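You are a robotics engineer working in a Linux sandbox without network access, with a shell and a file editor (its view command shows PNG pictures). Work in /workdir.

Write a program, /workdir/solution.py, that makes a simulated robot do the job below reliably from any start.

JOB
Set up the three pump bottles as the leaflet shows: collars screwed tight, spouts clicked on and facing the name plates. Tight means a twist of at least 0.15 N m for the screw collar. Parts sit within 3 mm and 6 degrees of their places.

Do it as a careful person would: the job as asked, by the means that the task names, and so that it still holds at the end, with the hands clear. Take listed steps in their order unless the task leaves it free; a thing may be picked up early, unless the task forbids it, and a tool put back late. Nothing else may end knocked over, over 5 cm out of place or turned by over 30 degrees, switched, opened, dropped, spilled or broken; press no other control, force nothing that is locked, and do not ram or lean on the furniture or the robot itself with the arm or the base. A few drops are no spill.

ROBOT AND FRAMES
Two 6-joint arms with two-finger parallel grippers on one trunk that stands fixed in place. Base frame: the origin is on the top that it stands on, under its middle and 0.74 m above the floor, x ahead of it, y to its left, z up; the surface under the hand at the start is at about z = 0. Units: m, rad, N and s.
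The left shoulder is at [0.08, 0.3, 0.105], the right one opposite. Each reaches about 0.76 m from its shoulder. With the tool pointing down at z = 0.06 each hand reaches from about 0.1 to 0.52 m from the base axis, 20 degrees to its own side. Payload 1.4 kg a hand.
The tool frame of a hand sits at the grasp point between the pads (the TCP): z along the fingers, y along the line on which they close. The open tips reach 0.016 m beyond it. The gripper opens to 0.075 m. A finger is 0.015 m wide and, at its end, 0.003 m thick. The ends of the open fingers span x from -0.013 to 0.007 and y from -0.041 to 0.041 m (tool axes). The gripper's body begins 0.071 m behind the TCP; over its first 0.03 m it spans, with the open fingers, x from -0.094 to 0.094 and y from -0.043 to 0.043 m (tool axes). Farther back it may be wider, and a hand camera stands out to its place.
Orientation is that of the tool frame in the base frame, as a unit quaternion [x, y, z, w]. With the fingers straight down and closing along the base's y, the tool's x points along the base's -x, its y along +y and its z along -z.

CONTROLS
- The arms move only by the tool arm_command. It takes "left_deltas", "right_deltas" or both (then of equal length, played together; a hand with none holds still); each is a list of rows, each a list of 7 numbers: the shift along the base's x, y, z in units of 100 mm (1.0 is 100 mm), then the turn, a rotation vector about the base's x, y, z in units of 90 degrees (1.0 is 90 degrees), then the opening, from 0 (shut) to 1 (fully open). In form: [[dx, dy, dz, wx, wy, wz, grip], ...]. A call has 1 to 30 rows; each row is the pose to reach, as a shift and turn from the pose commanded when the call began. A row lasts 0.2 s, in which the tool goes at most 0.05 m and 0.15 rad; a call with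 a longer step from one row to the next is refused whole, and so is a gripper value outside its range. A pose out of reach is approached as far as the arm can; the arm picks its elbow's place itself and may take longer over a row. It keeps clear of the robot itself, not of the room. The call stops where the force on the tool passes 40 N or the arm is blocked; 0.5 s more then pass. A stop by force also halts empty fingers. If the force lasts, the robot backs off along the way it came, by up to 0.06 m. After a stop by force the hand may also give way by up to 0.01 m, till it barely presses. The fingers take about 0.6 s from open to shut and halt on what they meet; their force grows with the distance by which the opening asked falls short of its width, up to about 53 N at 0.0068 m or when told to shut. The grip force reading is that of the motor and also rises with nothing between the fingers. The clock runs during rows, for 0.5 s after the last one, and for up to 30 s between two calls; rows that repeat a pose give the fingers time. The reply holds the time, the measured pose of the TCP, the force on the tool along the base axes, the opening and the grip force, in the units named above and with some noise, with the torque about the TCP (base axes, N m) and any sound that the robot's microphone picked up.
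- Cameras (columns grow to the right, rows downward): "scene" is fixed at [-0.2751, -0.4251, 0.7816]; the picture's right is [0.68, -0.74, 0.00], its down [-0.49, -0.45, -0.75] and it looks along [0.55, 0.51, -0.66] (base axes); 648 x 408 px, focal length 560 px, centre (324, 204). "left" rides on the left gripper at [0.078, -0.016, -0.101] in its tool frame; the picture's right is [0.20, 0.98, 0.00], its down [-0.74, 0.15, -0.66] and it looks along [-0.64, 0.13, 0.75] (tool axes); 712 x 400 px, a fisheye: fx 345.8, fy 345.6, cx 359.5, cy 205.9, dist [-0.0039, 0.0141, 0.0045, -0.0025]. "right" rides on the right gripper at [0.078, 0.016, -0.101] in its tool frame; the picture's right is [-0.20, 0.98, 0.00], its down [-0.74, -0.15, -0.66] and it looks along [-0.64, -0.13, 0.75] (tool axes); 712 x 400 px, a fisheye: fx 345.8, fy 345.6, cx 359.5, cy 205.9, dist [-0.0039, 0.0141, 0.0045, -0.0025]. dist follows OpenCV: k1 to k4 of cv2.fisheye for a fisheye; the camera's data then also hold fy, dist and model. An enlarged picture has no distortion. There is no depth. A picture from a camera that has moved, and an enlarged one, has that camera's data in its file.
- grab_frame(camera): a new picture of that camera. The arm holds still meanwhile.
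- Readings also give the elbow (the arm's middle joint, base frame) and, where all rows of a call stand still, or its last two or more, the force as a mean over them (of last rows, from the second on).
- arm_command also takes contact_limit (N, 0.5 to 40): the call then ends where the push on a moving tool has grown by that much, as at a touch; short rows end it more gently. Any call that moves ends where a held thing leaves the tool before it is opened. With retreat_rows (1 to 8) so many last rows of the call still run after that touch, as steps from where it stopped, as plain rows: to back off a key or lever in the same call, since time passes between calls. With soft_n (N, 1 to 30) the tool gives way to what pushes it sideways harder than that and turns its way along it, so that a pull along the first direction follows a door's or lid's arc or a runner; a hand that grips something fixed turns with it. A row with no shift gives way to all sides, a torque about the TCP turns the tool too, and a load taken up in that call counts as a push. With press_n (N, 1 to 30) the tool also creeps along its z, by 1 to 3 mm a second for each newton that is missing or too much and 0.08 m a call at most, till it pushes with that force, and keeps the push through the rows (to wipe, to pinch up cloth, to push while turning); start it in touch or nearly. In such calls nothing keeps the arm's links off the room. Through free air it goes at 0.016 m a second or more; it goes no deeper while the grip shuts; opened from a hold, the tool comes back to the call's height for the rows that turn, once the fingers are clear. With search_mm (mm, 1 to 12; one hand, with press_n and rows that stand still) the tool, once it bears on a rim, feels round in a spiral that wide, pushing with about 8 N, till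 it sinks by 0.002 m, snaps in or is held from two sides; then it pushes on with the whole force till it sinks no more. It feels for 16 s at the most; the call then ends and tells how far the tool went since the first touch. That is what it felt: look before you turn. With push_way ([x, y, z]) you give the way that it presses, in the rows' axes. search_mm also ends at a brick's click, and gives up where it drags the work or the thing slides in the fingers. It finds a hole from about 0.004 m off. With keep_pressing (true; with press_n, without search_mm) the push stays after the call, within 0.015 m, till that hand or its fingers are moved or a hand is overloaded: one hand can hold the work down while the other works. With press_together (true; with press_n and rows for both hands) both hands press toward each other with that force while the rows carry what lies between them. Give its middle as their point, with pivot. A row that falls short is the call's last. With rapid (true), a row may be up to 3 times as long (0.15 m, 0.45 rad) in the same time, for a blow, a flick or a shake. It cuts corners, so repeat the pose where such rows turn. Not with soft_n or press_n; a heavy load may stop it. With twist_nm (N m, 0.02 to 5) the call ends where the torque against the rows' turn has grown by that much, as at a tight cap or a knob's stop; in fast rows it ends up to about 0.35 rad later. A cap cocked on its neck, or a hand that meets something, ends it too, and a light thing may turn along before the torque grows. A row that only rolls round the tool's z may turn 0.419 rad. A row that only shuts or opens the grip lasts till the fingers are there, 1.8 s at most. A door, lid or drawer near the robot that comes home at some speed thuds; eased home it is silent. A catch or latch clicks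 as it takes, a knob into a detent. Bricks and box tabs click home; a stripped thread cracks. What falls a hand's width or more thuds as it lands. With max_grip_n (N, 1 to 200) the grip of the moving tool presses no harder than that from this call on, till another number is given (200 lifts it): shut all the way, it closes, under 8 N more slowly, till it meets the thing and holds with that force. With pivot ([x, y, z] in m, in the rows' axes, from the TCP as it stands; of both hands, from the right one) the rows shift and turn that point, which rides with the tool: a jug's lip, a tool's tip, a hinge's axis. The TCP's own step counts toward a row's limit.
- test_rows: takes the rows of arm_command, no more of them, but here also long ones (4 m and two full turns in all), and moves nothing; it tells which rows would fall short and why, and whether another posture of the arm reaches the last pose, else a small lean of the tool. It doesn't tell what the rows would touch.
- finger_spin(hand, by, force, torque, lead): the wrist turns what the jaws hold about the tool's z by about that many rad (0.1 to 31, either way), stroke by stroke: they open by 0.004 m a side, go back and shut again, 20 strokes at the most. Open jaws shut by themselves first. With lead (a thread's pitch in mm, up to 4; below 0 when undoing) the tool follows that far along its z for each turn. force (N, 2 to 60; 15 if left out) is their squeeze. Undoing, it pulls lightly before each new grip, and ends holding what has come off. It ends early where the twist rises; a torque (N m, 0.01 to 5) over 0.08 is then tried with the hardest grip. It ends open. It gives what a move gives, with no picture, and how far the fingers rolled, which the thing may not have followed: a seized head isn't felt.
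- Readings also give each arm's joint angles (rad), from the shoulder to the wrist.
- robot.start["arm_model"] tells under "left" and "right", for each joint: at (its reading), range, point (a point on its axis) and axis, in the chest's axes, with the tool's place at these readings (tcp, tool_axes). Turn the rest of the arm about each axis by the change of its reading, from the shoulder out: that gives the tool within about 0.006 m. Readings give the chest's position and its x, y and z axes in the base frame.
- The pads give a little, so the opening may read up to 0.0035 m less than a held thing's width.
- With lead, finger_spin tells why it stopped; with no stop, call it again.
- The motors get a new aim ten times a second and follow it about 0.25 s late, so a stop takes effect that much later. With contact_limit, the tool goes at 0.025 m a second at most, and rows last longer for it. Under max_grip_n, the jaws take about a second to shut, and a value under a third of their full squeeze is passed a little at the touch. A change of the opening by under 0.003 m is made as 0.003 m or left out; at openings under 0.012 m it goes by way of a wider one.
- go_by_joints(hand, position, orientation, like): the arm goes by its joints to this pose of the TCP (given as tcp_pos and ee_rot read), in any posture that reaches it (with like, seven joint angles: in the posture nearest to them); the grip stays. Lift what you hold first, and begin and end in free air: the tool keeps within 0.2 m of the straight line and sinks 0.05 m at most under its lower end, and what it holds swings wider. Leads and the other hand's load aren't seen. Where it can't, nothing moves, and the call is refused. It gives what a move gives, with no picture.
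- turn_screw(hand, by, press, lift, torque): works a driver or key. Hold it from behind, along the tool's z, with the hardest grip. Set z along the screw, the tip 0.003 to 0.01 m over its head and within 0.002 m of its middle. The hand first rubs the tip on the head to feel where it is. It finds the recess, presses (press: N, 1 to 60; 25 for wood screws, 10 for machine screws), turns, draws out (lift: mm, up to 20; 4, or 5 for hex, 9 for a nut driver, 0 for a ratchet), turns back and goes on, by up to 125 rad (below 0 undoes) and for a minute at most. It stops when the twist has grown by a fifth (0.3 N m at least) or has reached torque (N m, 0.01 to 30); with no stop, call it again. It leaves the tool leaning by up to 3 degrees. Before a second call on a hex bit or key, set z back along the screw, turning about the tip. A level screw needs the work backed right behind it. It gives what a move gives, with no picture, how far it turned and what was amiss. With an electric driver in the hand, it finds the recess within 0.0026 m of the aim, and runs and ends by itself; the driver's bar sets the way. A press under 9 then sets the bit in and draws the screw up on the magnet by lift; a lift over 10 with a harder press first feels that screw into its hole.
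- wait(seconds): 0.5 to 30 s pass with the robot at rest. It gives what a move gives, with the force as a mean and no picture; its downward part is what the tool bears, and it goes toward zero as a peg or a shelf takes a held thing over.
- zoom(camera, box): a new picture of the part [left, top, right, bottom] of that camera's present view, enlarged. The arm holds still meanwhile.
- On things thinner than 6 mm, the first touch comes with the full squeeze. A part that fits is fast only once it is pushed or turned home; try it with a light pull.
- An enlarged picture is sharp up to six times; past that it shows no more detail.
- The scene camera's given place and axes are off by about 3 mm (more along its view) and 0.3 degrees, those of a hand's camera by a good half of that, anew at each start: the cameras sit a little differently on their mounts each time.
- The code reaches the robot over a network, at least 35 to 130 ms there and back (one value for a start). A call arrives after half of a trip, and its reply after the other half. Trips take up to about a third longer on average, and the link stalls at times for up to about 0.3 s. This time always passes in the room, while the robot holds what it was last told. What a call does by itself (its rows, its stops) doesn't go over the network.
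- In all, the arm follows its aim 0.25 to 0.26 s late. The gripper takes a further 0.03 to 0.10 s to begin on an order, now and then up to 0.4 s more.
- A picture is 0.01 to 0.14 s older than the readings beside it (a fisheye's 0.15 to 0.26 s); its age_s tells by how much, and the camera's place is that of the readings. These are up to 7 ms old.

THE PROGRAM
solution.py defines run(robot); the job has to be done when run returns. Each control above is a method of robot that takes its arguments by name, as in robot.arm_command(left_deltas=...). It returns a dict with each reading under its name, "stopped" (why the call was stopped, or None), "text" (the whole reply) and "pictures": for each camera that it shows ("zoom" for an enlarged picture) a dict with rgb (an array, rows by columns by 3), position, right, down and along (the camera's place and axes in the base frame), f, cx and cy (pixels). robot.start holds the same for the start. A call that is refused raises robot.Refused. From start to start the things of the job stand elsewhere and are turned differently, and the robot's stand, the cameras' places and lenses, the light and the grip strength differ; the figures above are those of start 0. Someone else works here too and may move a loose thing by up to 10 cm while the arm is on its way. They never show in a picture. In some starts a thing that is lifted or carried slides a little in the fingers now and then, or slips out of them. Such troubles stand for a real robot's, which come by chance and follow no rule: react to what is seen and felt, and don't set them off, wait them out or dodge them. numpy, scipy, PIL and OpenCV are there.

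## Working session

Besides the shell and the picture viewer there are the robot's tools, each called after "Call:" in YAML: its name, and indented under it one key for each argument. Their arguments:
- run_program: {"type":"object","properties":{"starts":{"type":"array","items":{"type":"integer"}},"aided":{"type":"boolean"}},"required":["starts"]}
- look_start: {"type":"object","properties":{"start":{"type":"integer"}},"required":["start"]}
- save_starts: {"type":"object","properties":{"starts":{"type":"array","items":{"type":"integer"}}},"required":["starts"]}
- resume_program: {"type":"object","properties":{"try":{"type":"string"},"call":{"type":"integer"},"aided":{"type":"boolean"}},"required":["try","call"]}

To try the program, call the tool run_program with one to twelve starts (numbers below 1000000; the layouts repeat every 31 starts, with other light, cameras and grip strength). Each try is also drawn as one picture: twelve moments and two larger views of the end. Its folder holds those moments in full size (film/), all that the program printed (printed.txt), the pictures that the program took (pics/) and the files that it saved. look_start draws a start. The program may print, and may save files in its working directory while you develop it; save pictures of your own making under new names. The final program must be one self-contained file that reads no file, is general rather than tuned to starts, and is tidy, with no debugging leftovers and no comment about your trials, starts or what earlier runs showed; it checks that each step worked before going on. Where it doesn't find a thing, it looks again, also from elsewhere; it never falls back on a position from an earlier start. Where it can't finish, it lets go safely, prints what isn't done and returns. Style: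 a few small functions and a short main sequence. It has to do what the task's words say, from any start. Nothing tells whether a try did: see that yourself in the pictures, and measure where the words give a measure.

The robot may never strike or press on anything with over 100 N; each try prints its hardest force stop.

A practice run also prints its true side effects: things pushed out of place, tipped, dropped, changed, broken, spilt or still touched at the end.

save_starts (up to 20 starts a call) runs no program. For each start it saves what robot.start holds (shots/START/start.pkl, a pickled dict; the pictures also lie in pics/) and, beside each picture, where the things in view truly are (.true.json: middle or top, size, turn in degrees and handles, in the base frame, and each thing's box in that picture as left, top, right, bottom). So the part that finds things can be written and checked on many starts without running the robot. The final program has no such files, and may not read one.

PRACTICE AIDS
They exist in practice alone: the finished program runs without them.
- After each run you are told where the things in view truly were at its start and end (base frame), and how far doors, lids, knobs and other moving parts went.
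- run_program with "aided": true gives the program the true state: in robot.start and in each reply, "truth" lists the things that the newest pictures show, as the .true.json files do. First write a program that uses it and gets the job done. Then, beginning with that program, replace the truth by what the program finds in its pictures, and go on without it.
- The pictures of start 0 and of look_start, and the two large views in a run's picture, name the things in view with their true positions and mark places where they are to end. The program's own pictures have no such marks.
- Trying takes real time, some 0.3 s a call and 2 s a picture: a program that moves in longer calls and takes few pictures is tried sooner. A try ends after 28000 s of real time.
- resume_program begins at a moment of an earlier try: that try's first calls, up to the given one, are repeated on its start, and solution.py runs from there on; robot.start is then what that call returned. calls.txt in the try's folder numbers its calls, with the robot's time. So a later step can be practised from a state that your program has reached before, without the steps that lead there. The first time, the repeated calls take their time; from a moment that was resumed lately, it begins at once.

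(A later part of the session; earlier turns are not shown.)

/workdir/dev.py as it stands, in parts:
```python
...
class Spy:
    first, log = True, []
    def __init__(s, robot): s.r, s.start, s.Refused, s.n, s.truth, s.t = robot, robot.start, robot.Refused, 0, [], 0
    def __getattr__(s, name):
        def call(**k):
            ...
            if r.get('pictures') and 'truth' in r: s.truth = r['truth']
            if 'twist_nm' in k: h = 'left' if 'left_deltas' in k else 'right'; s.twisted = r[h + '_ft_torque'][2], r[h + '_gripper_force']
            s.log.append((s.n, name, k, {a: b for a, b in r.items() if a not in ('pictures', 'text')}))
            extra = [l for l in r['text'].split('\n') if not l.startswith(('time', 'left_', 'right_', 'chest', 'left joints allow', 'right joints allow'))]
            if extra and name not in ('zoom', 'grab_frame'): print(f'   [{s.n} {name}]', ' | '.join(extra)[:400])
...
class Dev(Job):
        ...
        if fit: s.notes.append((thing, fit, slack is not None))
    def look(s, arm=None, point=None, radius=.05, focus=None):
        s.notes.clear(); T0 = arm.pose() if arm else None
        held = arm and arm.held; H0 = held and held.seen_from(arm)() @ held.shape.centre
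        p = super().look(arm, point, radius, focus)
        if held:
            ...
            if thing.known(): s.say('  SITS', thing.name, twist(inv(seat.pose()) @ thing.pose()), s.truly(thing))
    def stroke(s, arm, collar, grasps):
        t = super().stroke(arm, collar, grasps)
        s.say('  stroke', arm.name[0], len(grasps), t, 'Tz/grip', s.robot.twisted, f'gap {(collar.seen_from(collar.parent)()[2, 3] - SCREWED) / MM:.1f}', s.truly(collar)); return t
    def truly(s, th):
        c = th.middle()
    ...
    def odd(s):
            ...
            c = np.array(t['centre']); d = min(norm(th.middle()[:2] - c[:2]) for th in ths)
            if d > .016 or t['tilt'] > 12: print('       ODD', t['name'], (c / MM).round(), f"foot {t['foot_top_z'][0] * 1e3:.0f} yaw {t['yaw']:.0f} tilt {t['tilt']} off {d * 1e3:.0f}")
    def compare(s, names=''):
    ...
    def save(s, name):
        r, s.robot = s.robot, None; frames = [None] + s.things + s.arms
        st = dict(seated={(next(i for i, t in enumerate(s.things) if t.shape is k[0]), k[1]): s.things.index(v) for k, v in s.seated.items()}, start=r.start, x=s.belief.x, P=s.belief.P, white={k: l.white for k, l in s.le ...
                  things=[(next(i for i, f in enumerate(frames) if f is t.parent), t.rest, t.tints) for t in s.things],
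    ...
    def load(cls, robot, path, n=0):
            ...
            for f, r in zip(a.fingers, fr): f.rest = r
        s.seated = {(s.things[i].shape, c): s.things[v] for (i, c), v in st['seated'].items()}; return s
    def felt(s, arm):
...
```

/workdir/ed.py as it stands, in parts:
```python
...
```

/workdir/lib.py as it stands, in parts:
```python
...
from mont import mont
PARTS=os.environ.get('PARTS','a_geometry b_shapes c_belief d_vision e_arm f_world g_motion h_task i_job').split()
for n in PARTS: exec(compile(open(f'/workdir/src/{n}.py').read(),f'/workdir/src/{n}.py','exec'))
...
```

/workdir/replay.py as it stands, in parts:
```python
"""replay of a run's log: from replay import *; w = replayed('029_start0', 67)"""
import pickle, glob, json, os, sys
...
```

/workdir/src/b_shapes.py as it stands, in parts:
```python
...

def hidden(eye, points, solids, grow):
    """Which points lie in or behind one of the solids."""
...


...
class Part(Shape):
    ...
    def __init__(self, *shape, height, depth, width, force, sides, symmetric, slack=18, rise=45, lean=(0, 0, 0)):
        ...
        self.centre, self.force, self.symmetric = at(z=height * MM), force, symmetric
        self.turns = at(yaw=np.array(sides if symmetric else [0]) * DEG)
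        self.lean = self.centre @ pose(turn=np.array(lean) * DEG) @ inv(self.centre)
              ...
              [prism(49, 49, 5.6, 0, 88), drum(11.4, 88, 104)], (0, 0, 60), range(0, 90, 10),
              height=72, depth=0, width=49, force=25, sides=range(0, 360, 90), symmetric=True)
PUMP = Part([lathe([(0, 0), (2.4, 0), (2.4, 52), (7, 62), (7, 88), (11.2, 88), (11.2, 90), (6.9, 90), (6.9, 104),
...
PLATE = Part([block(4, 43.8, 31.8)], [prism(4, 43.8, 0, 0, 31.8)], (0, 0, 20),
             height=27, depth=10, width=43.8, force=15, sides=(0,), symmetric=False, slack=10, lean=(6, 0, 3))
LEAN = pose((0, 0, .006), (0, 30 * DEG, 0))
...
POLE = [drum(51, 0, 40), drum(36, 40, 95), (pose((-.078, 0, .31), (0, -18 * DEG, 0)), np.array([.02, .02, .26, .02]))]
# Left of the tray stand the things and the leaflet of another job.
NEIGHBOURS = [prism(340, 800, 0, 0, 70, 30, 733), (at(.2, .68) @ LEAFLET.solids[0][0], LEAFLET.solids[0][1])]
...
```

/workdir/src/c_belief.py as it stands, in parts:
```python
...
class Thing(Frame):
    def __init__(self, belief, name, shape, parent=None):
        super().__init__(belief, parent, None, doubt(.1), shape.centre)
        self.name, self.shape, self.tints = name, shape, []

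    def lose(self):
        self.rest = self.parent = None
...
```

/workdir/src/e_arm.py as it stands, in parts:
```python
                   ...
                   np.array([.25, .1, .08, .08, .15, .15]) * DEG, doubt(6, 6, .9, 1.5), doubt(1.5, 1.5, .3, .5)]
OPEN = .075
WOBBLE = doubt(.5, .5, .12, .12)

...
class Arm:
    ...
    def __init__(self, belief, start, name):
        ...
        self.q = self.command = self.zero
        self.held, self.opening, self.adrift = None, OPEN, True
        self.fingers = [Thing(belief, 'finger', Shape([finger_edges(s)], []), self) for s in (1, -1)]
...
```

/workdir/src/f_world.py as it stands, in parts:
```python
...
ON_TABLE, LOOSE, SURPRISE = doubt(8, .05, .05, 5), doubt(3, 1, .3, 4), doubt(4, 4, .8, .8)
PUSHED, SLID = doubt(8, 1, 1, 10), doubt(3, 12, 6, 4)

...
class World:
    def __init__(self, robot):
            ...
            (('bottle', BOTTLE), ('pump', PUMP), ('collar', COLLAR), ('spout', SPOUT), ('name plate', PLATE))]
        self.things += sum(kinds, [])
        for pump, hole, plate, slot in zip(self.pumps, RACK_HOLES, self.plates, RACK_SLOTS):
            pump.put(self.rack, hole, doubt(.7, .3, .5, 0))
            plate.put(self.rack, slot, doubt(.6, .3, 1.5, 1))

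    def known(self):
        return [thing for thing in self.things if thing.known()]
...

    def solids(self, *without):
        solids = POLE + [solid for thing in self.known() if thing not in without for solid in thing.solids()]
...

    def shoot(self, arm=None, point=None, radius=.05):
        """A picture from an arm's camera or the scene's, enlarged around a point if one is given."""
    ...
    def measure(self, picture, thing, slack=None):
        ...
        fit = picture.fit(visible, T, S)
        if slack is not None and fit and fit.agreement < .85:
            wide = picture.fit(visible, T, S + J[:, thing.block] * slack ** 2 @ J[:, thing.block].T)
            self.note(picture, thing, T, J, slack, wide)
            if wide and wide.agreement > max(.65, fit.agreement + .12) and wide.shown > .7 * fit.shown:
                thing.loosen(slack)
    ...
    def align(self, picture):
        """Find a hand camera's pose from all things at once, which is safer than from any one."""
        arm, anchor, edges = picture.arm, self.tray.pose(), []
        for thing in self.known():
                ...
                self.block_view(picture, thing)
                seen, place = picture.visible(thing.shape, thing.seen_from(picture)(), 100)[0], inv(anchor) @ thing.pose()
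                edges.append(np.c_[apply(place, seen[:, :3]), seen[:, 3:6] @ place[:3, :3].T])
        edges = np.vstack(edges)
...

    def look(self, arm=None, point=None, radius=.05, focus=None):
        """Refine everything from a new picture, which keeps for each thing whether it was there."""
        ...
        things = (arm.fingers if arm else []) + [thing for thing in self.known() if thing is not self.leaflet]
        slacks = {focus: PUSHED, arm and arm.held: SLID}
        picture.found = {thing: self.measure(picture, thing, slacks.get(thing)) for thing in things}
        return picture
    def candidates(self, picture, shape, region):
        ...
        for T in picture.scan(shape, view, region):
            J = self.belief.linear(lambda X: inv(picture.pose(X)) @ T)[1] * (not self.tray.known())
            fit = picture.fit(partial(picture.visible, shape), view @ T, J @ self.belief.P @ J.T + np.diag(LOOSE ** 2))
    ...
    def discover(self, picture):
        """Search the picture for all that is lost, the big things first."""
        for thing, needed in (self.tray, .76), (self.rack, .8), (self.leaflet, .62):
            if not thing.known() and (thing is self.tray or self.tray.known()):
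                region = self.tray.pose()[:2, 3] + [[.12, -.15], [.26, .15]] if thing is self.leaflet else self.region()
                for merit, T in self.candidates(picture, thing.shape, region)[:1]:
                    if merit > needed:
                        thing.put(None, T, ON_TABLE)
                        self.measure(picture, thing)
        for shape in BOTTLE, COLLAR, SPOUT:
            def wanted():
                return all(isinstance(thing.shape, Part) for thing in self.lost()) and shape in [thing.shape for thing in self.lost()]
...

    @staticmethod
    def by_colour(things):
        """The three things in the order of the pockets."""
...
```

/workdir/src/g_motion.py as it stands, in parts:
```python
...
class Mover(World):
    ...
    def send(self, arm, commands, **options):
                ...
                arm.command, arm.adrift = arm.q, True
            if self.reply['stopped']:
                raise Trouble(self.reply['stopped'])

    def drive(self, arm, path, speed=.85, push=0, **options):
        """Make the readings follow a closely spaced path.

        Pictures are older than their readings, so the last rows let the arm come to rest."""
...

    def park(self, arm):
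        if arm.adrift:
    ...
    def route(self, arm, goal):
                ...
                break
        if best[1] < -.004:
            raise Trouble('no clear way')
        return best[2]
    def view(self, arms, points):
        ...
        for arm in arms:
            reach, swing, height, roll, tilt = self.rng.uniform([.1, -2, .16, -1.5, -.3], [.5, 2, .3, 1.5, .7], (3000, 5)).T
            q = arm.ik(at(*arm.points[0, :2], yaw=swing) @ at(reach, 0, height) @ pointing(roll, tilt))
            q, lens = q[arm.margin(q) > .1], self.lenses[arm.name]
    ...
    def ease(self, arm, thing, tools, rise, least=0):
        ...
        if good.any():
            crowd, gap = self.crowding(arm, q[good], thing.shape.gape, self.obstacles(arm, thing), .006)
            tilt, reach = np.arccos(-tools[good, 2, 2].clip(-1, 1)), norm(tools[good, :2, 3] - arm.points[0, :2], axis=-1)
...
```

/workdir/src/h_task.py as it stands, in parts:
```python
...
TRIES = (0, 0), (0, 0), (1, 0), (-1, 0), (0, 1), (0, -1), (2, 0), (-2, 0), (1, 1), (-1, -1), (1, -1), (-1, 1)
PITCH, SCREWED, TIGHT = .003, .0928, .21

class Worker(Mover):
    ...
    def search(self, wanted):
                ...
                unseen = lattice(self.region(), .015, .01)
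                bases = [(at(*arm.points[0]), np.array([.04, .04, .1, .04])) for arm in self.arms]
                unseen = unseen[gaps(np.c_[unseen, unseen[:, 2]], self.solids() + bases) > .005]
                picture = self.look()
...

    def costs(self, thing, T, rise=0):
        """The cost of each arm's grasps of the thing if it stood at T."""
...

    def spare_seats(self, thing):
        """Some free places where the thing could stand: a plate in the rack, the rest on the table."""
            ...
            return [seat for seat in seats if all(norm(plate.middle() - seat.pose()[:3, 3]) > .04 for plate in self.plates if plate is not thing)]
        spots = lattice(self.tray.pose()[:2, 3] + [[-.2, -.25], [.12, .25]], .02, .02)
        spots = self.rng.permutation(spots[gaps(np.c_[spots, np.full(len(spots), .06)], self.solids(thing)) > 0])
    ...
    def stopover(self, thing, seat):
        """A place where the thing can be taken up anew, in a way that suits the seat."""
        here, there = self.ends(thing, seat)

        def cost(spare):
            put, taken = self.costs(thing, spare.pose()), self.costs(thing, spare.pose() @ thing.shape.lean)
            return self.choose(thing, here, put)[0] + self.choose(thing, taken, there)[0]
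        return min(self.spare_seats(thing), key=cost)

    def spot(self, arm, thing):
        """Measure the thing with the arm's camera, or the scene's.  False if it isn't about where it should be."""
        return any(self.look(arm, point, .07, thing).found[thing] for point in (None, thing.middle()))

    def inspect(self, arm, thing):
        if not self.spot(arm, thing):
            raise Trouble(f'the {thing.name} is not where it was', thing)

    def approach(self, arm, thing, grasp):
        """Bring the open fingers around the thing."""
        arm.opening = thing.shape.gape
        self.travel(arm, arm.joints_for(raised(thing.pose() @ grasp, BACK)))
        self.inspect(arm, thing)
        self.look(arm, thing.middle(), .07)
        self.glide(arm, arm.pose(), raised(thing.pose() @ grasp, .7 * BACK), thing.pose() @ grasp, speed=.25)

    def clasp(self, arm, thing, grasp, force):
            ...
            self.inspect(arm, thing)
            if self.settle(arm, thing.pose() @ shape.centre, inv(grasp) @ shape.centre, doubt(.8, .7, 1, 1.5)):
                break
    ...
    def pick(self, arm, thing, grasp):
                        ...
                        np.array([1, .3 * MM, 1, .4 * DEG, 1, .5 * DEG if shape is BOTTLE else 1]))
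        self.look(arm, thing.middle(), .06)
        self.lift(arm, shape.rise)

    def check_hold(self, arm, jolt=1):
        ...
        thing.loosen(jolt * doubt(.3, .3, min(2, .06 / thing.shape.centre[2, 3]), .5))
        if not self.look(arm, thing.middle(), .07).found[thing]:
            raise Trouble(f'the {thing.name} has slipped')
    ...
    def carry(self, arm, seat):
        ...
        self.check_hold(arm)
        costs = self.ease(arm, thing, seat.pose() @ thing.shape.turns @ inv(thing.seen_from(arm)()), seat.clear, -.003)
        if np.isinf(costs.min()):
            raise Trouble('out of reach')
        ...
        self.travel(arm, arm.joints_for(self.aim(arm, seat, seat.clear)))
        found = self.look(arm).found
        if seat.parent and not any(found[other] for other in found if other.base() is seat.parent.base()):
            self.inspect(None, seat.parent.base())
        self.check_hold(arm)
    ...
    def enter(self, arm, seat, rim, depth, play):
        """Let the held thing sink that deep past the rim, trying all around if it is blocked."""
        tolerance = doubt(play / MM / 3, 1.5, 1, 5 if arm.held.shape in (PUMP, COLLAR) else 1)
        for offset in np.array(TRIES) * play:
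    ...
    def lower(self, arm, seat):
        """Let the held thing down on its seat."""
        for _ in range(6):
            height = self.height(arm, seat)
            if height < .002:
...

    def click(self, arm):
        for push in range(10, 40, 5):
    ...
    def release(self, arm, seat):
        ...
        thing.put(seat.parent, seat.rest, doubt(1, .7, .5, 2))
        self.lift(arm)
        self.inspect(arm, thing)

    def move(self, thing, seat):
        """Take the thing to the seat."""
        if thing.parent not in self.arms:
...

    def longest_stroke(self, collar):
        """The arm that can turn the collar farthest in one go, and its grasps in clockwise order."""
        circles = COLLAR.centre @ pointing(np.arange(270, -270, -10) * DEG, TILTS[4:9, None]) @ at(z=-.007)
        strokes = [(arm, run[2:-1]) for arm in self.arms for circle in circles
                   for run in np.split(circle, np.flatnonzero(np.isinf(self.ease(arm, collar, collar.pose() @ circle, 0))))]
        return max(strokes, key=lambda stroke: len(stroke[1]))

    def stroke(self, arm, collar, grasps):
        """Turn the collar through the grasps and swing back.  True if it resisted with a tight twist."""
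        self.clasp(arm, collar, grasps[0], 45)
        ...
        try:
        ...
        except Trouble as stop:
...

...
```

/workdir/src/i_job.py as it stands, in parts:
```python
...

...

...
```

```bash
cd /workdir; python3 - <<'E'
from ed import *
sub('f_world', "            self.note(picture, thing, T, J, slack, wide)\n", "            self.note(picture, thing, T, J, None, fit); self.note(picture, thing, T, J, slack, wide)\n")
E
cat > t_slid.py <<'E'
from replay import *
import io, contextlib, re
for run, n, ck, kind in [('030_start1', 47, 'survey', 'bottles'), ('030_start3', 102, None, 'bottles'), ('030_start3', 127, None, 'pumps'), ('030_start3', 846, None, 'plates'), ('030_start0', 152, None, 'pumps'), ('030_start1', 126, None, 'pumps'), ('029_start0', 67, None, 'bottles')]:
    f = io.StringIO()
    with contextlib.redirect_stdout(f):
        w = replayed(run, n, ck)
        try: w.install(getattr(w, kind))
        except (Exception) as e: print('END', repr(e))
    ls = [l for l in f.getvalue().split('\n') if 'arm_command' not in l]
    print(run, n)
    for i, l in enumerate(ls):
        if 'SLID' in l: print('  ', re.sub(' +', ' ', l)[:110], re.findall(r'\S+ ~\S+', ls[i + 1]))
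    print('    all:', ' | '.join(sum([re.findall(r'\S+ ~\S+', l) for l in ls], [])))
E
python3 t_slid.py
```

```text
030_start1 47
    62 129.3 SLID bottle [-0.1 0.4 -8.7 1.8 -0.8 0.3] | TRUE [ 356. -114. 86.] foot 34 yaw -90 tilt 1 est [ 356.  ['bo44 ~bo87']
    all: bo44 ~bo87
030_start3 102
    111 204.5 SLID bottle [ 0.1 -0.7 -4.1 2.4 0.2 0.3] | TRUE [ 447. -203. 88.] foot 35 yaw 34 tilt 3 est [ 446.  ['bo56 ~bo94']
    all: bo56 ~bo94
030_start3 127
    142 254.4 SLID pump [ 1.4 0.5 -0.6 -3.2 2.7 1. ] | TRUE [ 354. -214. 188.] foot 126 yaw 30 tilt 1 est [ 354.  ['pu60 ~pu85']
    all: pu69 ~pu70 | pu64 ~pu71 | pu59 ~pu66 | pu76 ~pu78 | pu80 ~pu74 | pu60 ~pu85 | pu84 ~pu82 | pu80 ~pu84 | pu79 ~pu82 | pu72 ~pu68
030_start3 846
    856 1596.5 SLID name plate [ 1.8 0.2 0.6 -5.3 11.1 1. ] | TRUE [329. 28. 24.] foot 8 yaw -86 tilt 0 est [329. ['na50 ~na100']
    858 1599.6 SLID name plate [ 5.2 0.1 -2.1 4.3 0. -3.3] | TRUE [329. 27. 64.] foot 47 yaw -84 tilt 5 est [332. ['na56 ~na93']
    all: na83 ~na89 | na80 ~na80 | na83 ~na87 | na50 ~na100 | na56 ~na93
030_start0 152
    168 303.6 SLID pump [ 1.8 0.2 -0.3 -0.5 4.2 -0.4] | TRUE [350. 60. 186.] foot 124 yaw 30 tilt 0 est [349. 55. ['pu73 ~pu85']
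    all: pu71 ~pu67 | pu73 ~pu77 | pu65 ~pu68 | pu66 ~pu73 | pu82 ~pu86 | pu85 ~pu84 | pu73 ~pu85 | pu81 ~pu81 | pu65 ~pu81 | pu83 ~pu83 | pu83 ~pu81 | pu80 ~pu92 | pu79 ~pu92
030_start1 126
    146 263.7 SLID pump [ 0. 0. -0.1 2.3 3.2 -0.9] | TRUE [353. 36. 125.] foot 63 yaw 75 tilt 0 est [355. 36.] ['pu73 ~pu86']
    all: pu77 ~pu77 | pu68 ~pu70 | pu76 ~pu82 | pu80 ~pu80 | pu78 ~pu79 | pu82 ~pu81 | pu83 ~pu82 | pu77 ~pu86 | pu73 ~pu86
029_start0 67
    79 157.3 SLID bottle [ -0.5 1.3 -22.3 -0.6 2.9 0.1] | TRUE [ 243. -180. 73.] foot 20 yaw -117 tilt 3 est [ 24 ['bo30 ~bo90']
    all: bo84 ~bo86 | bo30 ~bo90
```

```bash
cd /workdir; python3 - <<'E'
from replay import *
T = Tape('030_start3', 0); T0 = Tape('030_start0', 0)
ims = [cv2.imread(T.pics[142]), cv2.imread('runs/030_start3/o0142.jpg'), cv2.imread(T0.pics[168]), cv2.imread('runs/030_start0/o0168.jpg')]
print([i.shape for i in ims])
cv2.imwrite('/tmp/m.jpg', np.hstack([i[:600, 190:520] for i in ims]))
E
```

```text
[(400, 712, 3), (400, 712, 3), (400, 712, 3), (400, 712, 3)]
```

View /tmp/m.jpg

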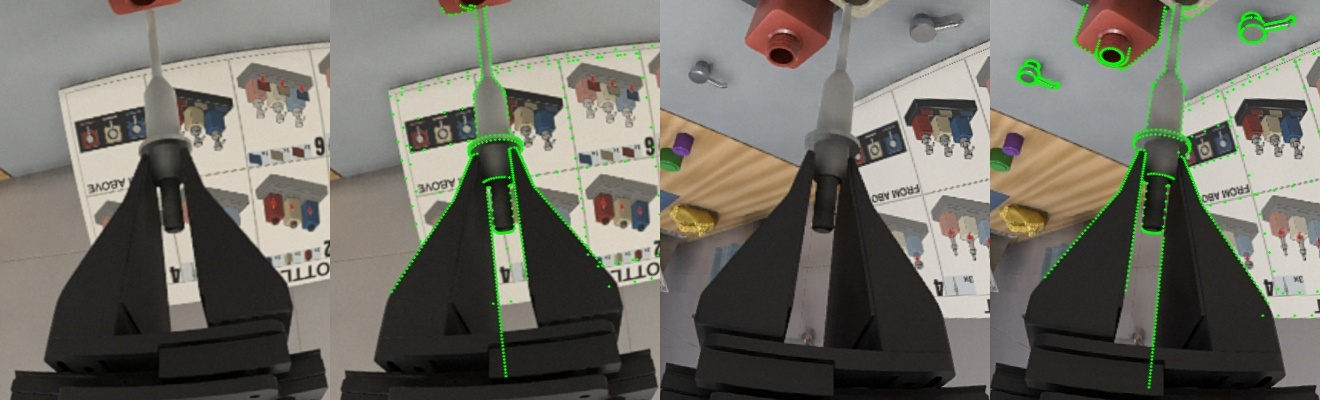

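```bash
cd /workdir; python3 - <<'E'
from replay import *
T = Tape('030_start3', 0)
w = replayed('030_start3', 127); a = w.arms[1]
d = T.picture(142); p = Picture(d); I = d['rgb'][..., ::-1].copy()
I = (255 * (I / 255.) ** .6).astype(np.uint8)
view = inv(a.camera.rest)
for x in (-76, -46):
  for y in range(-100, 101, 20):
    for z in (-72,):
        u = p.project(apply(view, np.array([[x, y, z]]) * MM))[0]; cv2.circle(I, tuple(int(v) for v in u), 2, (0, 255, 0), -1); cv2.putText(I, str(y), tuple(int(v) for v in u), 0, .35, (0, 255, 255))
print(sorted(os.listdir('/workdir/runs/030_start3/film')))
J = cv2.imread('/workdir/runs/030_start3/film/' + sorted(os.listdir('/workdir/runs/030_start3/film'))[-1])
cv2.imwrite('/tmp/m.jpg', np.hstack([I, J[:400]]))
E
```

```text
['00_0s.png', '01_48s.png', '02_99s.png', '03_166s.png', '04_264s.png', '05_425s.png', '06_602s.png', '07_792s.png', '08_980s.png', '09_1209s.png', '10_1489s.png', '11_1730s.png']
```

View /tmp/m.jpg

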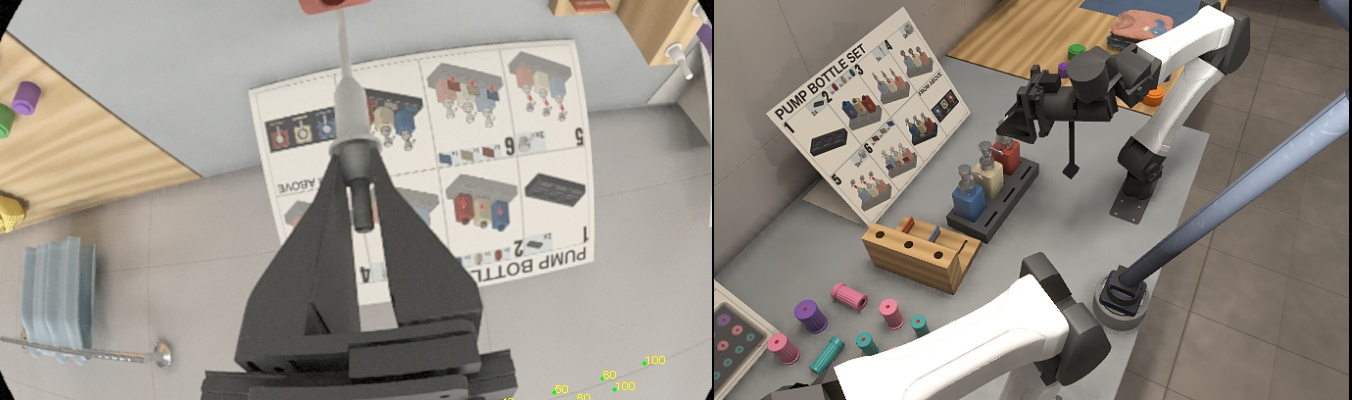

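```bash
cd /workdir; python3 - <<'E'
src = open('t_body3.py').read().split('g0 = gap')[0]; exec(src)
g0 = gap(B[:, 17:]); res = []
for a, b, h in itertools.product((60, 80, 100, 120), (160, 200, 220, 240, 260), (20, 40, 60, 80, 100)):
    g1 = gaps(B[:, 12:], [prism(a, b, 0, 0, h, 60, y) for y in (300, -300)]).min(-1)
    g = np.minimum(g0, g1)
    res.append((5 * (bad & (g > .015)).sum() + (~bad & (g < .005)).sum() * .2, a, b, h, (bad & (g > .015)).sum(), (~bad & (g < .005)).sum()))
for r in sorted(res)[:5]: print(*r)
_, a, b, h, *_ = sorted(res)[0]
g = np.minimum(g0, gaps(B[:, 12:], [prism(a, b, 0, 0, h, 60, y) for y in (300, -300)]).min(-1))
for k in np.flatnonzero(bad & (g > .015)): print((T[k, :3, 3] * 1e3).round(), 'cam', (B[k, 39, :3] * 1e3).round(), round(g[k] * 1e3), short[k])
E
```

```text
22.0 60 240 40 3 35
22.6 60 220 60 3 38
22.6 80 240 40 3 38
23.0 60 260 40 3 40
23.200000000000003 100 240 40 3 41
[118.  76.  62.] cam [152.  53.  58.] 30 0.013
[133.  94.  59.] cam [166.  71.  54.] 44 0.014
[ 100. -100.  100.] cam [  75. -121.   75.] 51 0.007
```

```bash
cd /workdir; python3 - <<'E'
from ed import *
# --- world
sub('f_world', "            self.note(picture, thing, T, J, None, fit); self.note(picture, thing, T, J, slack, wide)\n", "            self.note(picture, thing, T, J, None, fit); self.note(picture, thing, T, J, slack, wide)\n")
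sub('f_world', "fit and fit.agreement < .85:", "fit and fit.agreement < .72:")
sub('f_world', "max(.65, fit.agreement + .12)", "max(.65, fit.agreement + .25)")
sub('f_world', "PUSHED, SLID = doubt(8, 1, 1, 10), doubt(3, 12, 6, 4)", "PUSHED, SLID = doubt(8, .1, .1, 8), doubt(3, 12, 6, 4)")
sub('f_world', "        self.things += sum(kinds, [])\n", """        self.things += sum(kinds, [])
        self.body, self.home = POLE + [(at(*arm.points[0, :2]) @ place, size) for arm in self.arms for place, size in FOOT], None
""")
between('f_world', "    def solids(self, *without):", "    def shoot(", '''    def lose(self, thing):
        """Forget where the thing is.  It will be sought together with all that it bears."""
        load = [(other.seen_from(thing)(), other.shape) for other in self.known() if other.base() is thing]
        if len(load) > 1:
            thing.sought = Shape([turned(T, shape.edges) for T, shape in load],
                                 [(T @ place, size) for T, shape in load for place, size in shape.solids],
                                 thing.shape.middle / MM, heading(thing.pose()) / DEG + np.arange(-40, 41, 4))
        thing.rest, thing.parent, thing.tints = None, None, []

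    def solids(self, *without):
        solids = self.body + [solid for thing in self.known() if thing not in without for solid in thing.solids()]
        return solids + [(self.home @ place, size) for place, size in NEIGHBOURS if self.home is not None]

    def region(self):
        """Low and high corner of the table's part where the things of the job may be."""
        return np.array([[.05, -.55], [.55, .45]]) if self.home is None else TABLE + self.home[:2, 3]

''')
sub('f_world', "seen, place = picture.visible(thing.shape, thing.seen_from(picture)(), 100)[0], inv(anchor) @ thing.pose()\n                edges.append(np.c_[apply(place, seen[:, :3]), seen[:, 3:6] @ place[:3, :3].T])",
    "seen, _ = picture.visible(thing.shape, thing.seen_from(picture)(), 100)\n                edges.append(turned(thing.seen_from(self.tray)(), seen))")
sub('f_world', "arm, anchor, edges = picture.arm, self.tray.pose(), []", "arm, edges = picture.arm, []")
sub('f_world', "    def look(self, arm=None, point=None, radius=.05, focus=None):", "    def look(self, arm=None, point=None, radius=.07, slacks={}):")
sub('f_world', "        slacks = {focus: PUSHED, arm and arm.held: SLID}\n", "        slacks = {arm and arm.held: SLID, **dict.fromkeys([self.tray, self.rack] * (point is None), PUSHED), **slacks}\n")
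between('f_world', "        for thing, needed in (self.tray, .76)", "        for shape in BOTTLE, COLLAR, SPOUT:", '''        for thing, needed in (self.tray, .76), (self.rack, .8), (self.leaflet, .62):
            if not thing.known() and (thing is self.tray or self.tray.known()):
                region = self.home[:2, 3] + [[.12, -.15], [.26, .15]] if thing is self.leaflet else self.region()
                for merit, T in self.candidates(picture, thing.sought, region)[:1]:
                    if merit > (needed if thing.sought is thing.shape else .6):
                        thing.put(None, T, ON_TABLE)
                        self.measure(picture, thing)
                        self.home = T if self.home is None else self.home
''')
sub('f_world', "@ T)[1] * (not self.tray.known())", "@ T)[1] * (self.home is None)")
between('c_belief', "    def lose(self):", "    def known", "")
sub('c_belief', "self.name, self.shape, self.tints = name, shape, []", "self.name, self.shape, self.sought, self.tints = name, shape, shape, []")
sub('b_shapes', "def hidden(eye", '''def turned(T, edges):
    """The edges in the frame in which their own has the pose T."""
    vectors = edges[:, 3:12].reshape(-1, 3) @ T[:3, :3].T
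    return np.c_[apply(T, edges[:, :3]), vectors.reshape(-1, 9), edges[:, 12]]


def hidden(eye''')
sub('b_shapes', "# Left of the tray", "FOOT = [prism(72, 220, 0, 0, 40)]\n# Left of the tray")
sub('b_shapes', "height=27, depth=10, width=43.8, force=15", "height=27, depth=10, width=43.8, force=30")
sub('b_shapes', "height=72, depth=0, width=49, force=25", "height=72, depth=0, width=49, force=40")
sub('b_shapes', "        self.turns = at(", "        self.round = symmetric and len(sides) > 4\n        self.turns = at(")
# --- motion
sub('e_arm', "self.held, self.opening, self.adrift = None, OPEN, True", "self.held, self.opening, self.adrift, self.berth = None, OPEN, True, BERTH")
sub('e_arm', "OPEN = .075\n", "OPEN, BERTH = .075, .01\n")
sub('g_motion', """            if self.reply['stopped']:
                raise Trouble(self.reply['stopped'])
""", """            if self.reply['stopped']:
                raise Trouble(self.reply['stopped'])
            if "the robot's body" in self.reply['text']:
                arm.berth += BERTH
                raise Trouble('too near to the robot itself')
""")
between('g_motion', "    @staticmethod\n    def crowding", "    def park", '''    def crowding(self, arm, q, width, solids, room, load=(), berth=BERTH):
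        """For each posture, how far things intrude on the room wanted around the arm, and the least gap.

        The robot keeps a berth from its own body."""
        balls = arm.balls(q, width, load)
        own, moving, hand = balls[..., None, :7:2, :], balls[..., 5:, :], balls[..., 17:, :]
        gap = np.minimum(gaps(moving, solids), moving[..., 2] - moving[..., 3])
        to_own = (norm(hand[..., None, :3] - own[..., :3], axis=-1) - own[..., 3]).min(-1) - hand[..., 3]
        gap[..., 12:] = np.minimum(gap[..., 12:], np.minimum(to_own, gaps(hand, self.body)) - berth)
        size = moving[..., 3].clip(0, .02)
        return (np.maximum(1 - gap / (room + size), 0) ** 2).sum(-1), (gap - .2 * size).min(-1)

''')
sub('g_motion', "self.obstacles(arm, thing), .006)", "self.obstacles(arm, thing), .006, (), arm.berth)")
sub('g_motion', """        if best[1] < -.004:
            raise Trouble('no clear way')""", """        if best[1] < min(gap[:, 0].max(), 0) - .004:
            raise Trouble('no clear way')""")
sub('g_motion', """            reach, swing, height, roll, tilt = self.rng.uniform([.1, -2, .16, -1.5, -.3], [.5, 2, .3, 1.5, .7], (3000, 5)).T
""", """            low = .22 if self.home is not None and self.lost()[:1] in ([self.tray], [self.rack]) else .16
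            reach, swing, height, roll, tilt = self.rng.uniform([.1, -2, low, -1.5, -.3], [.5, 2, .3, 1.5, .7], (3000, 5)).T
""")
# --- task
sub('h_task', "PITCH, SCREWED, TIGHT = .003, .0928, .21", "PITCH, SCREWED, THREAD = .003 / (2 * np.pi), .0928, 4 * np.pi")
sub('h_task', """                bases = [(at(*arm.points[0]), np.array([.04, .04, .1, .04])) for arm in self.arms]
                unseen = unseen[gaps(np.c_[unseen, unseen[:, 2]], self.solids() + bases) > .005]""", """                unseen = unseen[gaps(np.c_[unseen, unseen[:, 2]], self.solids()) > .005]""")
between('h_task', "    def costs(self", "    def spare_seats", '''    def turn_costs(self, arm, seat):
        """The cost of putting the held thing on the seat, for each way that it may be turned there."""
        thing = arm.held
        return self.ease(arm, thing, seat.pose() @ thing.shape.turns @ inv(thing.seen_from(arm)()), seat.clear, -.003)

    def plan(self, thing, seat, start=None):
        """The least cost of taking the thing to the seat, from its place or another, with the arm and the grasp."""
        shape = thing.shape
        if start is None and thing.parent in self.arms:
            return self.turn_costs(thing.parent, seat).min(), thing.parent, None
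        ends = ((thing if start is None else start).pose() @ shape.lean, shape.rise), (seat.pose(), seat.clear)
        here, there = (np.array([self.ease(arm, thing, T @ shape.grasps, rise) for arm in self.arms]) for T, rise in ends)
        total = here + (there.min(-1, keepdims=True) if shape.symmetric else there)
        total += .5 * np.array([norm(arm.q - PARKED) < .2 for arm in self.arms])[:, None, None]
        k, *grasp = np.unravel_index(total.argmin(), total.shape)
        return total.min(), self.arms[k], shape.grasps[tuple(grasp)]

''')
sub('h_task', "lattice(self.tray.pose()[:2, 3] + [[-.2, -.25], [.12, .25]], .02, .02)", "lattice(self.home[:2, 3] + [[-.2, -.25], [.12, .25]], .02, .02)")
between('h_task', "        here, there = self.ends(thing, seat)", "    def approach", '''        def cost(spare):
            there = self.plan(thing, spare)[0]
            return there if np.isinf(there) else there + self.plan(thing, seat, spare)[0]
        return min(self.spare_seats(thing), key=cost)

    def spot(self, arm, thing, slack=PUSHED):
        """Measure the thing with the arm's camera, or the scene's.  False if its place shows without it."""
        verdicts = []
        for point in None, thing.middle():
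            verdicts.append(self.look(arm, point, slacks={thing: slack}).found[thing])
            if verdicts[-1]:
                return True
        return False not in verdicts

    def inspect(self, arm, thing, slack=PUSHED):
        if not self.spot(arm, thing, slack):
            raise Trouble(f'the {thing.name} is not where it was', thing)

''')
sub('h_task', "        self.look(arm, thing.middle(), .07)\n        self.glide", "        self.look(arm, thing.middle())\n        self.glide")
sub('h_task', "doubt(.8, .7, 1, 1.5)):", "doubt(.8, .7, 1, 5 if shape.round else 1.5)):")
sub('h_task', "5 if arm.held.shape in (PUMP, COLLAR) else 1)", "5 if arm.held.shape.round else 1)")
sub('h_task', "        self.look(arm, thing.middle(), .06)\n        self.lift(arm, shape.rise)", "        self.lift(arm, shape.rise)")
sub('h_task', "if not self.look(arm, thing.middle(), .07).found[thing]:", "if not self.look(arm, thing.middle()).found[thing]:")
sub('h_task', "costs = self.ease(arm, thing, seat.pose() @ thing.shape.turns @ inv(thing.seen_from(arm)()), seat.clear, -.003)\n        if", "costs = self.turn_costs(arm, seat)\n        if")
sub('h_task', '''        found = self.look(arm).found
        if seat.parent and not any(found[other] for other in found if other.base() is seat.parent.base()):
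''', '''        found = self.look(arm).found
        if seat.parent and not found[seat.parent.base()]:
''')
between('h_task', "        for _ in range(6):\n            height = self.height(arm, seat)", "    def click", '''        for push in 0, 0, 2, 5, 8:
            height = self.height(arm, seat)
            if height < .002:
                return
            self.glide(arm, arm.pose(), self.aim(arm, seat, max(height - .04, 0)), speed=.2, push=push)
            self.check_hold(arm)
        if self.height(arm, seat) > .007:
            raise Trouble(f'the {arm.held.name} does not go down')

''')
sub('h_task', """        self.lift(arm)
        self.inspect(arm, thing)
""", """        self.lift(arm)
        self.inspect(arm, thing, SLID)
        if (inv(seat.pose()) @ thing.pose())[2, 3] > .0025:
            raise Trouble(f'the {thing.name} does not sit right')
""")
between('h_task', "    def longest_stroke", None, '''    def longest_stroke(self, collar):
        """The arm that can turn the collar farthest in one go, its first grasp and the angle."""
        circles = COLLAR.centre @ pointing(np.arange(270, -270, -10) * DEG, TILTS[4:9, None]) @ at(z=-.007)
        strokes = [(arm, run[2:-1]) for arm in self.arms for circle in circles
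                   for run in np.split(circle, np.flatnonzero(np.isinf(self.ease(arm, collar, collar.pose() @ circle, 0))))]
        arm, grasps = max(strokes, key=lambda stroke: len(stroke[1]))
        if len(grasps) < 5:
            raise Trouble('the collar is out of reach')
        return arm, grasps[0], min(len(grasps) - 1, 17) * 10 * DEG

    def wind(self, arm, collar, span):
        """Turn the gripped collar clockwise by up to that angle.  Returns the angle, and whether it got tight.

        The last of the thread goes in small steps, after each of which the twist is read.  The joints' friction
        shows in it, so it has to pass the twist wanted by far, or by less for several steps."""
        axis, start = collar.pose(), arm.pose()
        free, angle, excess = (collar.rest[2, 3] - SCREWED) / PITCH - 20 * DEG, 0, 0
        for _ in range(16):
            goal = min(span, max(angle + 5 * DEG, free))
            angles = np.linspace(angle, goal, 2 + int((goal - angle) / .2))
            tools = axis @ at(z=-PITCH * angles, yaw=-angles) @ inv(axis) @ start
            try:
                self.glide(arm, *tools, speed=.9, push=4, twist_nm=.2 if len(angles) > 2 else 1)
            except Trouble as stop:
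                if 'torque grew' not in str(stop):
                    raise
                free = 0
            angle = -heading(arm.pose() @ inv(start))
            excess = max(0, excess + self.reply[arm.name + '_ft_torque'][2] - .25)
            if excess > .12 or goal == span:
                break
        return angle, excess > .12

    def stroke(self, arm, collar, grasp, span):
        """Grip the collar, turn it, let go and swing back.  True once it is tight."""
        self.clasp(arm, collar, grasp, 60)
        angle, tight = self.wind(arm, collar, span)
        self.grip(arm, COLLAR.gape)
        collar.rest = raised(collar.rest, -PITCH * angle)
        collar.loosen(doubt(0, .4))
        collar.parent.loosen(doubt(.5, 0, 0, 1.5))
        self.tray.loosen(doubt(.5, 0, 0, .3))
        self.glide(arm, arm.pose(), *collar.pose() @ at(yaw=np.linspace(-angle, 0, 2 + int(abs(angle) / .2))) @ grasp, speed=.9)
        return tight

    def screw(self, collar, bottle):
        """Turn the collar until it is tight and seen to be down."""
        if collar.parent is not bottle:
            collar.put(bottle, at(z=SCREWED + PITCH * THREAD), doubt(.2, .5, .3))
        arm, grasp, span = self.longest_stroke(collar)
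        self.approach(arm, collar, grasp)
        for _ in range(int(THREAD / span) + 4):
            if self.stroke(arm, collar, grasp, span):
                self.inspect(arm, collar)
                if collar.seen_from(bottle)()[2, 3] < SCREWED + .0015:
                    return self.lift(arm)
        raise Trouble('the collar does not get tight')
''')
# --- job
sub('i_job', """        def cost(pair):
            return -1 if pair[0].parent in self.arms else self.plan(pair[0], self.seat(shape, pair[1]))[0]
        thing, colour = min(self.open_pairs(things), key=cost)
""", """        def cost(pair):
            return self.plan(pair[0], self.seat(shape, pair[1]))[0]
        pairs = self.open_pairs(things)
        thing, colour = min([pair for pair in pairs if pair[0].parent not in (None, self.rack)] or pairs, key=cost)
""")
sub('i_job', "                thing.lose()\n", "                self.lose(thing)\n")
sub('i_job', "return suspect.lose()", "return self.lose(suspect)")
sub('i_job', "        last = None\n", "        last = None\n        for arm in self.arms:\n            arm.berth = BERTH\n")
# --- dev
sub('dev.py', "def look(s, arm=None, point=None, radius=.05, focus=None):", "def look(s, arm=None, point=None, radius=.07, slacks={}):")
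sub('dev.py', "super().look(arm, point, radius, focus)", "super().look(arm, point, radius, slacks)")
between('dev.py', "    def stroke(s, arm", "    def truly", '''    def stroke(s, arm, collar, grasp, span):
        s.robot.twists = []; t = super().stroke(arm, collar, grasp, span)
        s.say('  stroke', arm.name[0], round(span / DEG), t, 'Tz', np.array(s.robot.twists), f'left {(collar.rest[2, 3] - SCREWED) / PITCH / DEG:.0f} gap {(collar.seen_from(collar.parent)()[2, 3] - SCREWED) / MM:.1f} grip {s.robot.twisted[1]:.0f}', s.truly(collar)); return t
''')
sub('dev.py', "r[h + '_gripper_force']\n", "r[h + '_gripper_force']; s.twists.append(s.twisted[0])\n")
sub('dev.py', "    first, log = True, []", "    first, log, twists = True, [], []")
sub('dev.py', "            if d > .016 or t['tilt'] > 12:", "            if d > (.025 if 'spout' in t['name'] else .008) or t['tilt'] > 12:")
sub('dev.py', "st = dict(seated=", "st = dict(home=s.home, seated=")
sub('dev.py', "        s.seated = {(s.things[i]", "        s.home = st.get('home', s.tray.pose())\n        s.seated = {(s.things[i]")
sub('dev.py', "if not l.startswith(('time', 'left_',", "if not l.startswith(('time', 'stops so far', 'left_',")
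E
cat t_fake.py
```

```text
# offline: fake robot with ideal motion, truth-filled world; tests planner only
from lib import *
class Fake:
    Refused=RuntimeError
    def __init__(s,st): s.start=st; s.t=0; s.T={h:pose(st[h+'_tcp_pos'],Rotation.from_quat(st[h+'_ee_rot']).as_rotvec()) for h in('left','right')}; s.w={'left':.075,'right':.075}
    def rep(s):
        r={'stopped':None,'text':''}
        for h,T in s.T.items(): r.update({h+'_tcp_pos':T[:3,3],h+'_ee_rot':Rotation.from_matrix(T[:3,:3]).as_quat(),h+'_grip_width':s.w[h]})
        return r
    def go_by_joints(s,hand,position,orientation): s.T[hand]=pose(position,Rotation.from_quat(orientation).as_rotvec()); return s.rep()
    def arm_command(s,**k):
        for h in s.T:
            rows=k.get(h+'_deltas')
            if rows is None: continue
            T0=prev=s.T[h]; s.t+=.2*len(rows)+.5
            for r in np.array(rows):
                T=pose(turn=r[3:6]*np.pi/2)@T0; T[:3,3]=T0[:3,3]+r[:3]/10; d=twist(inv(prev)@T); prev=T
                assert norm(d[:3])<=.05 and norm(d[3:])<=.15,d
            s.T[h]=T; s.w[h]=r[6]*.075
        return s.rep()
def world(s,cls=None):
    st=start(s); W=(cls or Job)(Fake(st)); W.identify=lambda *a:0
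    W.robot.grab_frame=lambda camera:{'pictures':st['pictures']}
    f=f'/tmp/fix{s}.pkl'
    if not os.path.exists(f):
        p=W.shoot(); res=[]
        for th in W.things[:3]:
            reg=W.tray.pose()[:2,3]+[[.12,-.15],[.26,.15]] if th is W.leaflet else W.region()
            c=W.candidates(p,th.shape,reg); print(s,th.name,[(round(a,2),(T[:2,3]/MM).round()) for a,T in c[:2]])
            th.put(None,c[0][1] if c else None,ON_TABLE); res.append(th.rest)
        pickle.dump(res,open(f,'wb'))
    for th,T in zip(W.things,pickle.load(open(f,'rb'))): th.put(None,T,ON_TABLE)
    if s==13: W.tray.put(None,at(.339,-.352),ON_TABLE); W.leaflet.rest=at(.52,-.352)
    tr=truth(s); pu=sorted([t['centre'] for t in tr if t['name']=='white pump'])
    if len(pu)==3:
        pu=np.array(pu); yaw=np.arctan2(*(pu[2]-pu[0])[1::-1]); W.rack.put(None,at(*pu[1,:2],0,yaw)@at(0,-.0424),ON_TABLE)
    for key,ths in(('bottle',W.bottles),('collar',W.collars),('spout',W.spouts)):
        for th,t in zip(ths,[t for t in tr if key in t['name']]):
            T=at(*t['centre'][:2],0,(t['yaw']-90)*DEG); th.put(None,T@at(-.0145) if key=='spout' else T,ON_TABLE)
            if key=='bottle': th.tints=[TINTS[t['name'].split()[0]]]
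    return W
if __name__=='__main__':
  for s in map(int,sys.argv[1:]):
    W=world(s); W.unfold(); t0=time.time(); out=[]
    for p,c in zip(W.plates,('cream','blue','red')): p.tints=[TINTS[c]]
    for ths in (W.bottles,W.pumps,W.collars,W.spouts,W.plates):
        sh=ths[0].shape
        for _ in range(3):
            P=[p for p in W.open_pairs(ths) if p[0].known()]
            if not P: th,col=W.open_pairs(ths)[0]; out.append('?')
            else:
                th,col=min(P,key=lambda p:W.plan(p[0],W.seat(sh,p[1]))[0]); seat=W.seat(sh,col)
                c,a,g=W.plan(th,seat)
                if np.isinf(c):
                    so=W.stopover(th,seat); c,a,g=W.plan(th,so); out.append(f"[{a.name[0].upper()}{round(np.arctan2(-g[2,0],-g[2,2])/DEG)}:{c:.1f}]"); th.put(so.parent,so.rest,LOOSE); c,a,g=W.plan(th,seat)
                out.append(f"{th.name[0]}{a.name[0].upper()}{round(np.arctan2(-g[2,0],-g[2,2])/DEG)}:{c:.1f}")
            seat=W.seat(sh,col); th.put(seat.parent,seat.rest,LOOSE); W.seated[sh,col]=th
            if sh is COLLAR: a,g=W.longest_stroke(th); out.append(f'({a.name[0]}{len(g)})')
    print(s,*out,f'{time.time()-t0:.0f}s',flush=True)
```

```bash
cd /workdir; python3 - <<'E'
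from ed import *
sub('t_fake.py', "a,g=W.longest_stroke(th); out.append(f'({a.name[0]}{len(g)})')", "a,g,sp=W.longest_stroke(th); out.append(f'({a.name[0]}{sp/DEG:.0f})')")
sub('t_fake.py', "    tr=truth(s); pu=", "    W.home=W.tray.pose()\n    tr=truth(s); pu=")
sub('t_fake.py', "            th.put(None,c[0][1] if c else None,ON_TABLE); res.append(th.rest)", "            th.put(None,c[0][1] if c else None,ON_TABLE); res.append(th.rest); W.home=W.tray.pose()")
E
export OMP_NUM_THREADS=1 OPENBLAS_NUM_THREADS=1; (timeout 550 python3 t_fake.py 0 1 2 3 4 5 6 7 8 9 > /tmp/a.txt 2>&1 &) ; timeout 550 python3 t_fake.py 10 11 12 13 14 15 16 17 18 19 > /tmp/b.txt 2>&1; sleep 5; cat /tmp/a.txt /tmp/b.txt
```

```text
0 bL10:1.3 bR20:2.0 bR20:2.5 pL30:2.3 pL30:2.5 pL30:2.8 cL20:2.0 (l120) cL20:3.0 (l120) ? (r120) sL30:2.8 sL-30:3.4 [R0:0.9] sR20:2.2 nL42:3.7 nL42:4.1 [L0:2.8] nL42:3.9 44s
1 bR10:1.7 bR20:2.1 bR20:2.4 pL30:2.6 pL30:3.0 pL42:4.3 cR20:1.9 (r120) cL20:1.9 (l120) [L10:2.7] cR20:2.0 (r120) sR20:2.0 sR30:2.4 sR30:3.1 nL42:4.0 nL42:4.2 nL42:4.6 53s
2 bR10:1.4 bR20:1.9 bR10:2.0 pL30:2.6 pL30:3.0 pL42:4.4 cR20:2.0 (r130) cL20:2.1 (l120) cL20:3.3 (r120) sR20:2.5 sL-30:3.1 sL42:4.7 nL42:4.0 nL42:4.1 nL42:4.7 14s
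3 bR0:1.1 bR10:1.7 bR10:1.7 pR30:3.1 pL36:3.6 pL42:4.6 cR20:1.9 (r130) cR20:2.1 (r120) cR20:3.0 (r120) sR20:1.4 sR20:1.6 [L0:1.3] sR20:1.9 nR42:4.4 nR42:4.5 nR42:5.4 47s
4 bR10:1.4 bR10:1.6 bR20:2.0 pL30:2.6 pL30:3.1 pL42:4.3 cR20:1.9 (r120) cL20:2.0 (l120) cR30:3.5 (r120) sR20:1.9 sR20:3.4 [R10:1.5] sR30:2.5 nL42:3.9 nL42:4.0 nL42:4.5 37s
5 bR10:1.7 bR10:2.2 bR20:2.3 pL36:3.4 pL42:4.4 pR60:6.8 cR20:1.9 (r130) cR20:2.1 (r120) cR20:2.6 (r120) sR20:1.7 sR20:2.0 sL36:4.8 nR42:4.2 nL42:4.4 nR42:4.5 14s
6 bL10:1.6 bR20:2.2 bL20:2.6 pL30:2.3 pL30:2.5 pL30:2.9 cL20:2.0 (l120) cL-15:2.7 (l120) cL20:3.3 (r110) sL20:1.9 sR30:3.0 [R0:1.2] sL20:2.2 nL42:3.6 nL42:4.2 [L10:2.8] nL42:3.8 48s
7 bR10:1.3 bR20:1.9 bR20:2.5 pL30:2.5 pL30:2.9 pL42:4.3 cR20:2.0 (r130) cL20:2.1 (l120) cL20:3.3 (r120) sR20:2.2 sL30:4.2 [L0:0.9] sR20:2.4 nL42:4.0 nL42:4.0 nL42:4.5 48s
10 bR0:1.3 bR10:1.3 bR10:2.2 pL30:2.7 pL36:3.5 pR50:5.4 cR20:1.9 (r130) cR20:2.2 (r130) cL20:2.4 (l110) sR20:1.6 sR30:2.6 sR30:3.0 nL42:4.1 nL42:4.1 nR42:4.4 15s
11 bR0:1.1 bR10:1.3 bR10:1.8 pL36:3.5 pR42:4.3 pL42:4.6 cR20:2.0 (r130) cR20:2.2 (r120) cR20:2.6 (r120) sR20:2.5 [R0:0.8] sR20:1.8 [R10:1.5] sR20:1.5 nR42:4.4 nR42:4.5 nR42:4.5 67s
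12 bR10:1.3 bR10:1.6 bR20:2.0 pL30:2.3 pL30:2.5 pL30:2.8 cL20:2.0 (l120) cL20:2.6 (l120) cR-30:3.8 (r130) sR20:2.2 sL30:2.6 [R0:0.8] sR30:2.3 nL42:3.6 nL42:4.2 [L10:2.7] nL42:3.8 47s
13 bR10:1.7 bR10:1.7 bR20:2.2 pR30:2.4 pR30:2.6 pR30:2.8 cR20:1.7 (r130) cR-15:2.0 (r140) cR20:2.3 (r130) sR20:1.6 [R10:1.1] sR20:1.4 [R0:1.0] sR20:1.5 nR42:3.8 nR42:3.9 nR42:4.0 59s
14 bL10:1.3 bR10:1.9 bR20:2.0 pL30:2.3 pL30:2.6 pL30:2.9 cL20:1.9 (l120) cR20:2.1 (r120) cL20:2.6 (l120) sL20:2.0 sR20:2.6 sR30:3.1 nL42:3.7 nL42:4.1 nL42:4.1 13s
15 bL10:1.7 bR10:1.9 bR20:2.5 pL30:2.3 pL30:2.6 pL30:2.9 cL20:2.3 (l120) cL20:2.8 (l120) cL36:4.6 (r110) sL20:1.7 sL20:2.6 sL36:3.6 nL42:3.6 nL42:3.7 nL42:4.1 13s
16 bR20:2.3 bR20:2.7 bL30:3.2 pL30:2.4 pL30:2.7 pL30:3.0 cL20:1.9 (l120) cL20:2.1 (l120) cR-30:4.0 (r110) sL20:2.1 sL20:2.6 sR20:4.1 nL42:3.7 nL42:3.8 nL42:4.3 14s
17 bL10:1.4 bR20:2.3 bR20:2.6 pL30:2.5 pL30:2.7 pL30:3.1 cL20:1.8 (l120) cR20:2.1 (r110) cL-30:3.0 (l120) sR30:2.7 sR36:3.8 [L10:1.6] sL20:1.6 nL42:3.7 nL42:3.8 nL42:4.3 36s
18 bR10:1.8 bR20:2.0 bR20:2.3 pL30:2.7 pL30:3.1 pL42:4.5 cR20:1.8 (r120) cL20:2.1 (l120) cR30:3.6 (r120) sR20:1.9 sL20:2.2 sL36:3.6 nL42:4.1 nL42:4.1 nL42:4.7 14s
19 bR10:1.4 bR20:2.3 bL20:2.4 pL30:2.6 pL30:3.1 pL42:4.4 cR20:2.0 (r120) cL20:2.1 (l120) cR20:2.4 (r120) sR20:2.1 sR20:2.7 [R0:0.8] sR30:2.5 nL42:4.0 nL42:4.1 nL42:4.7 43s
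```

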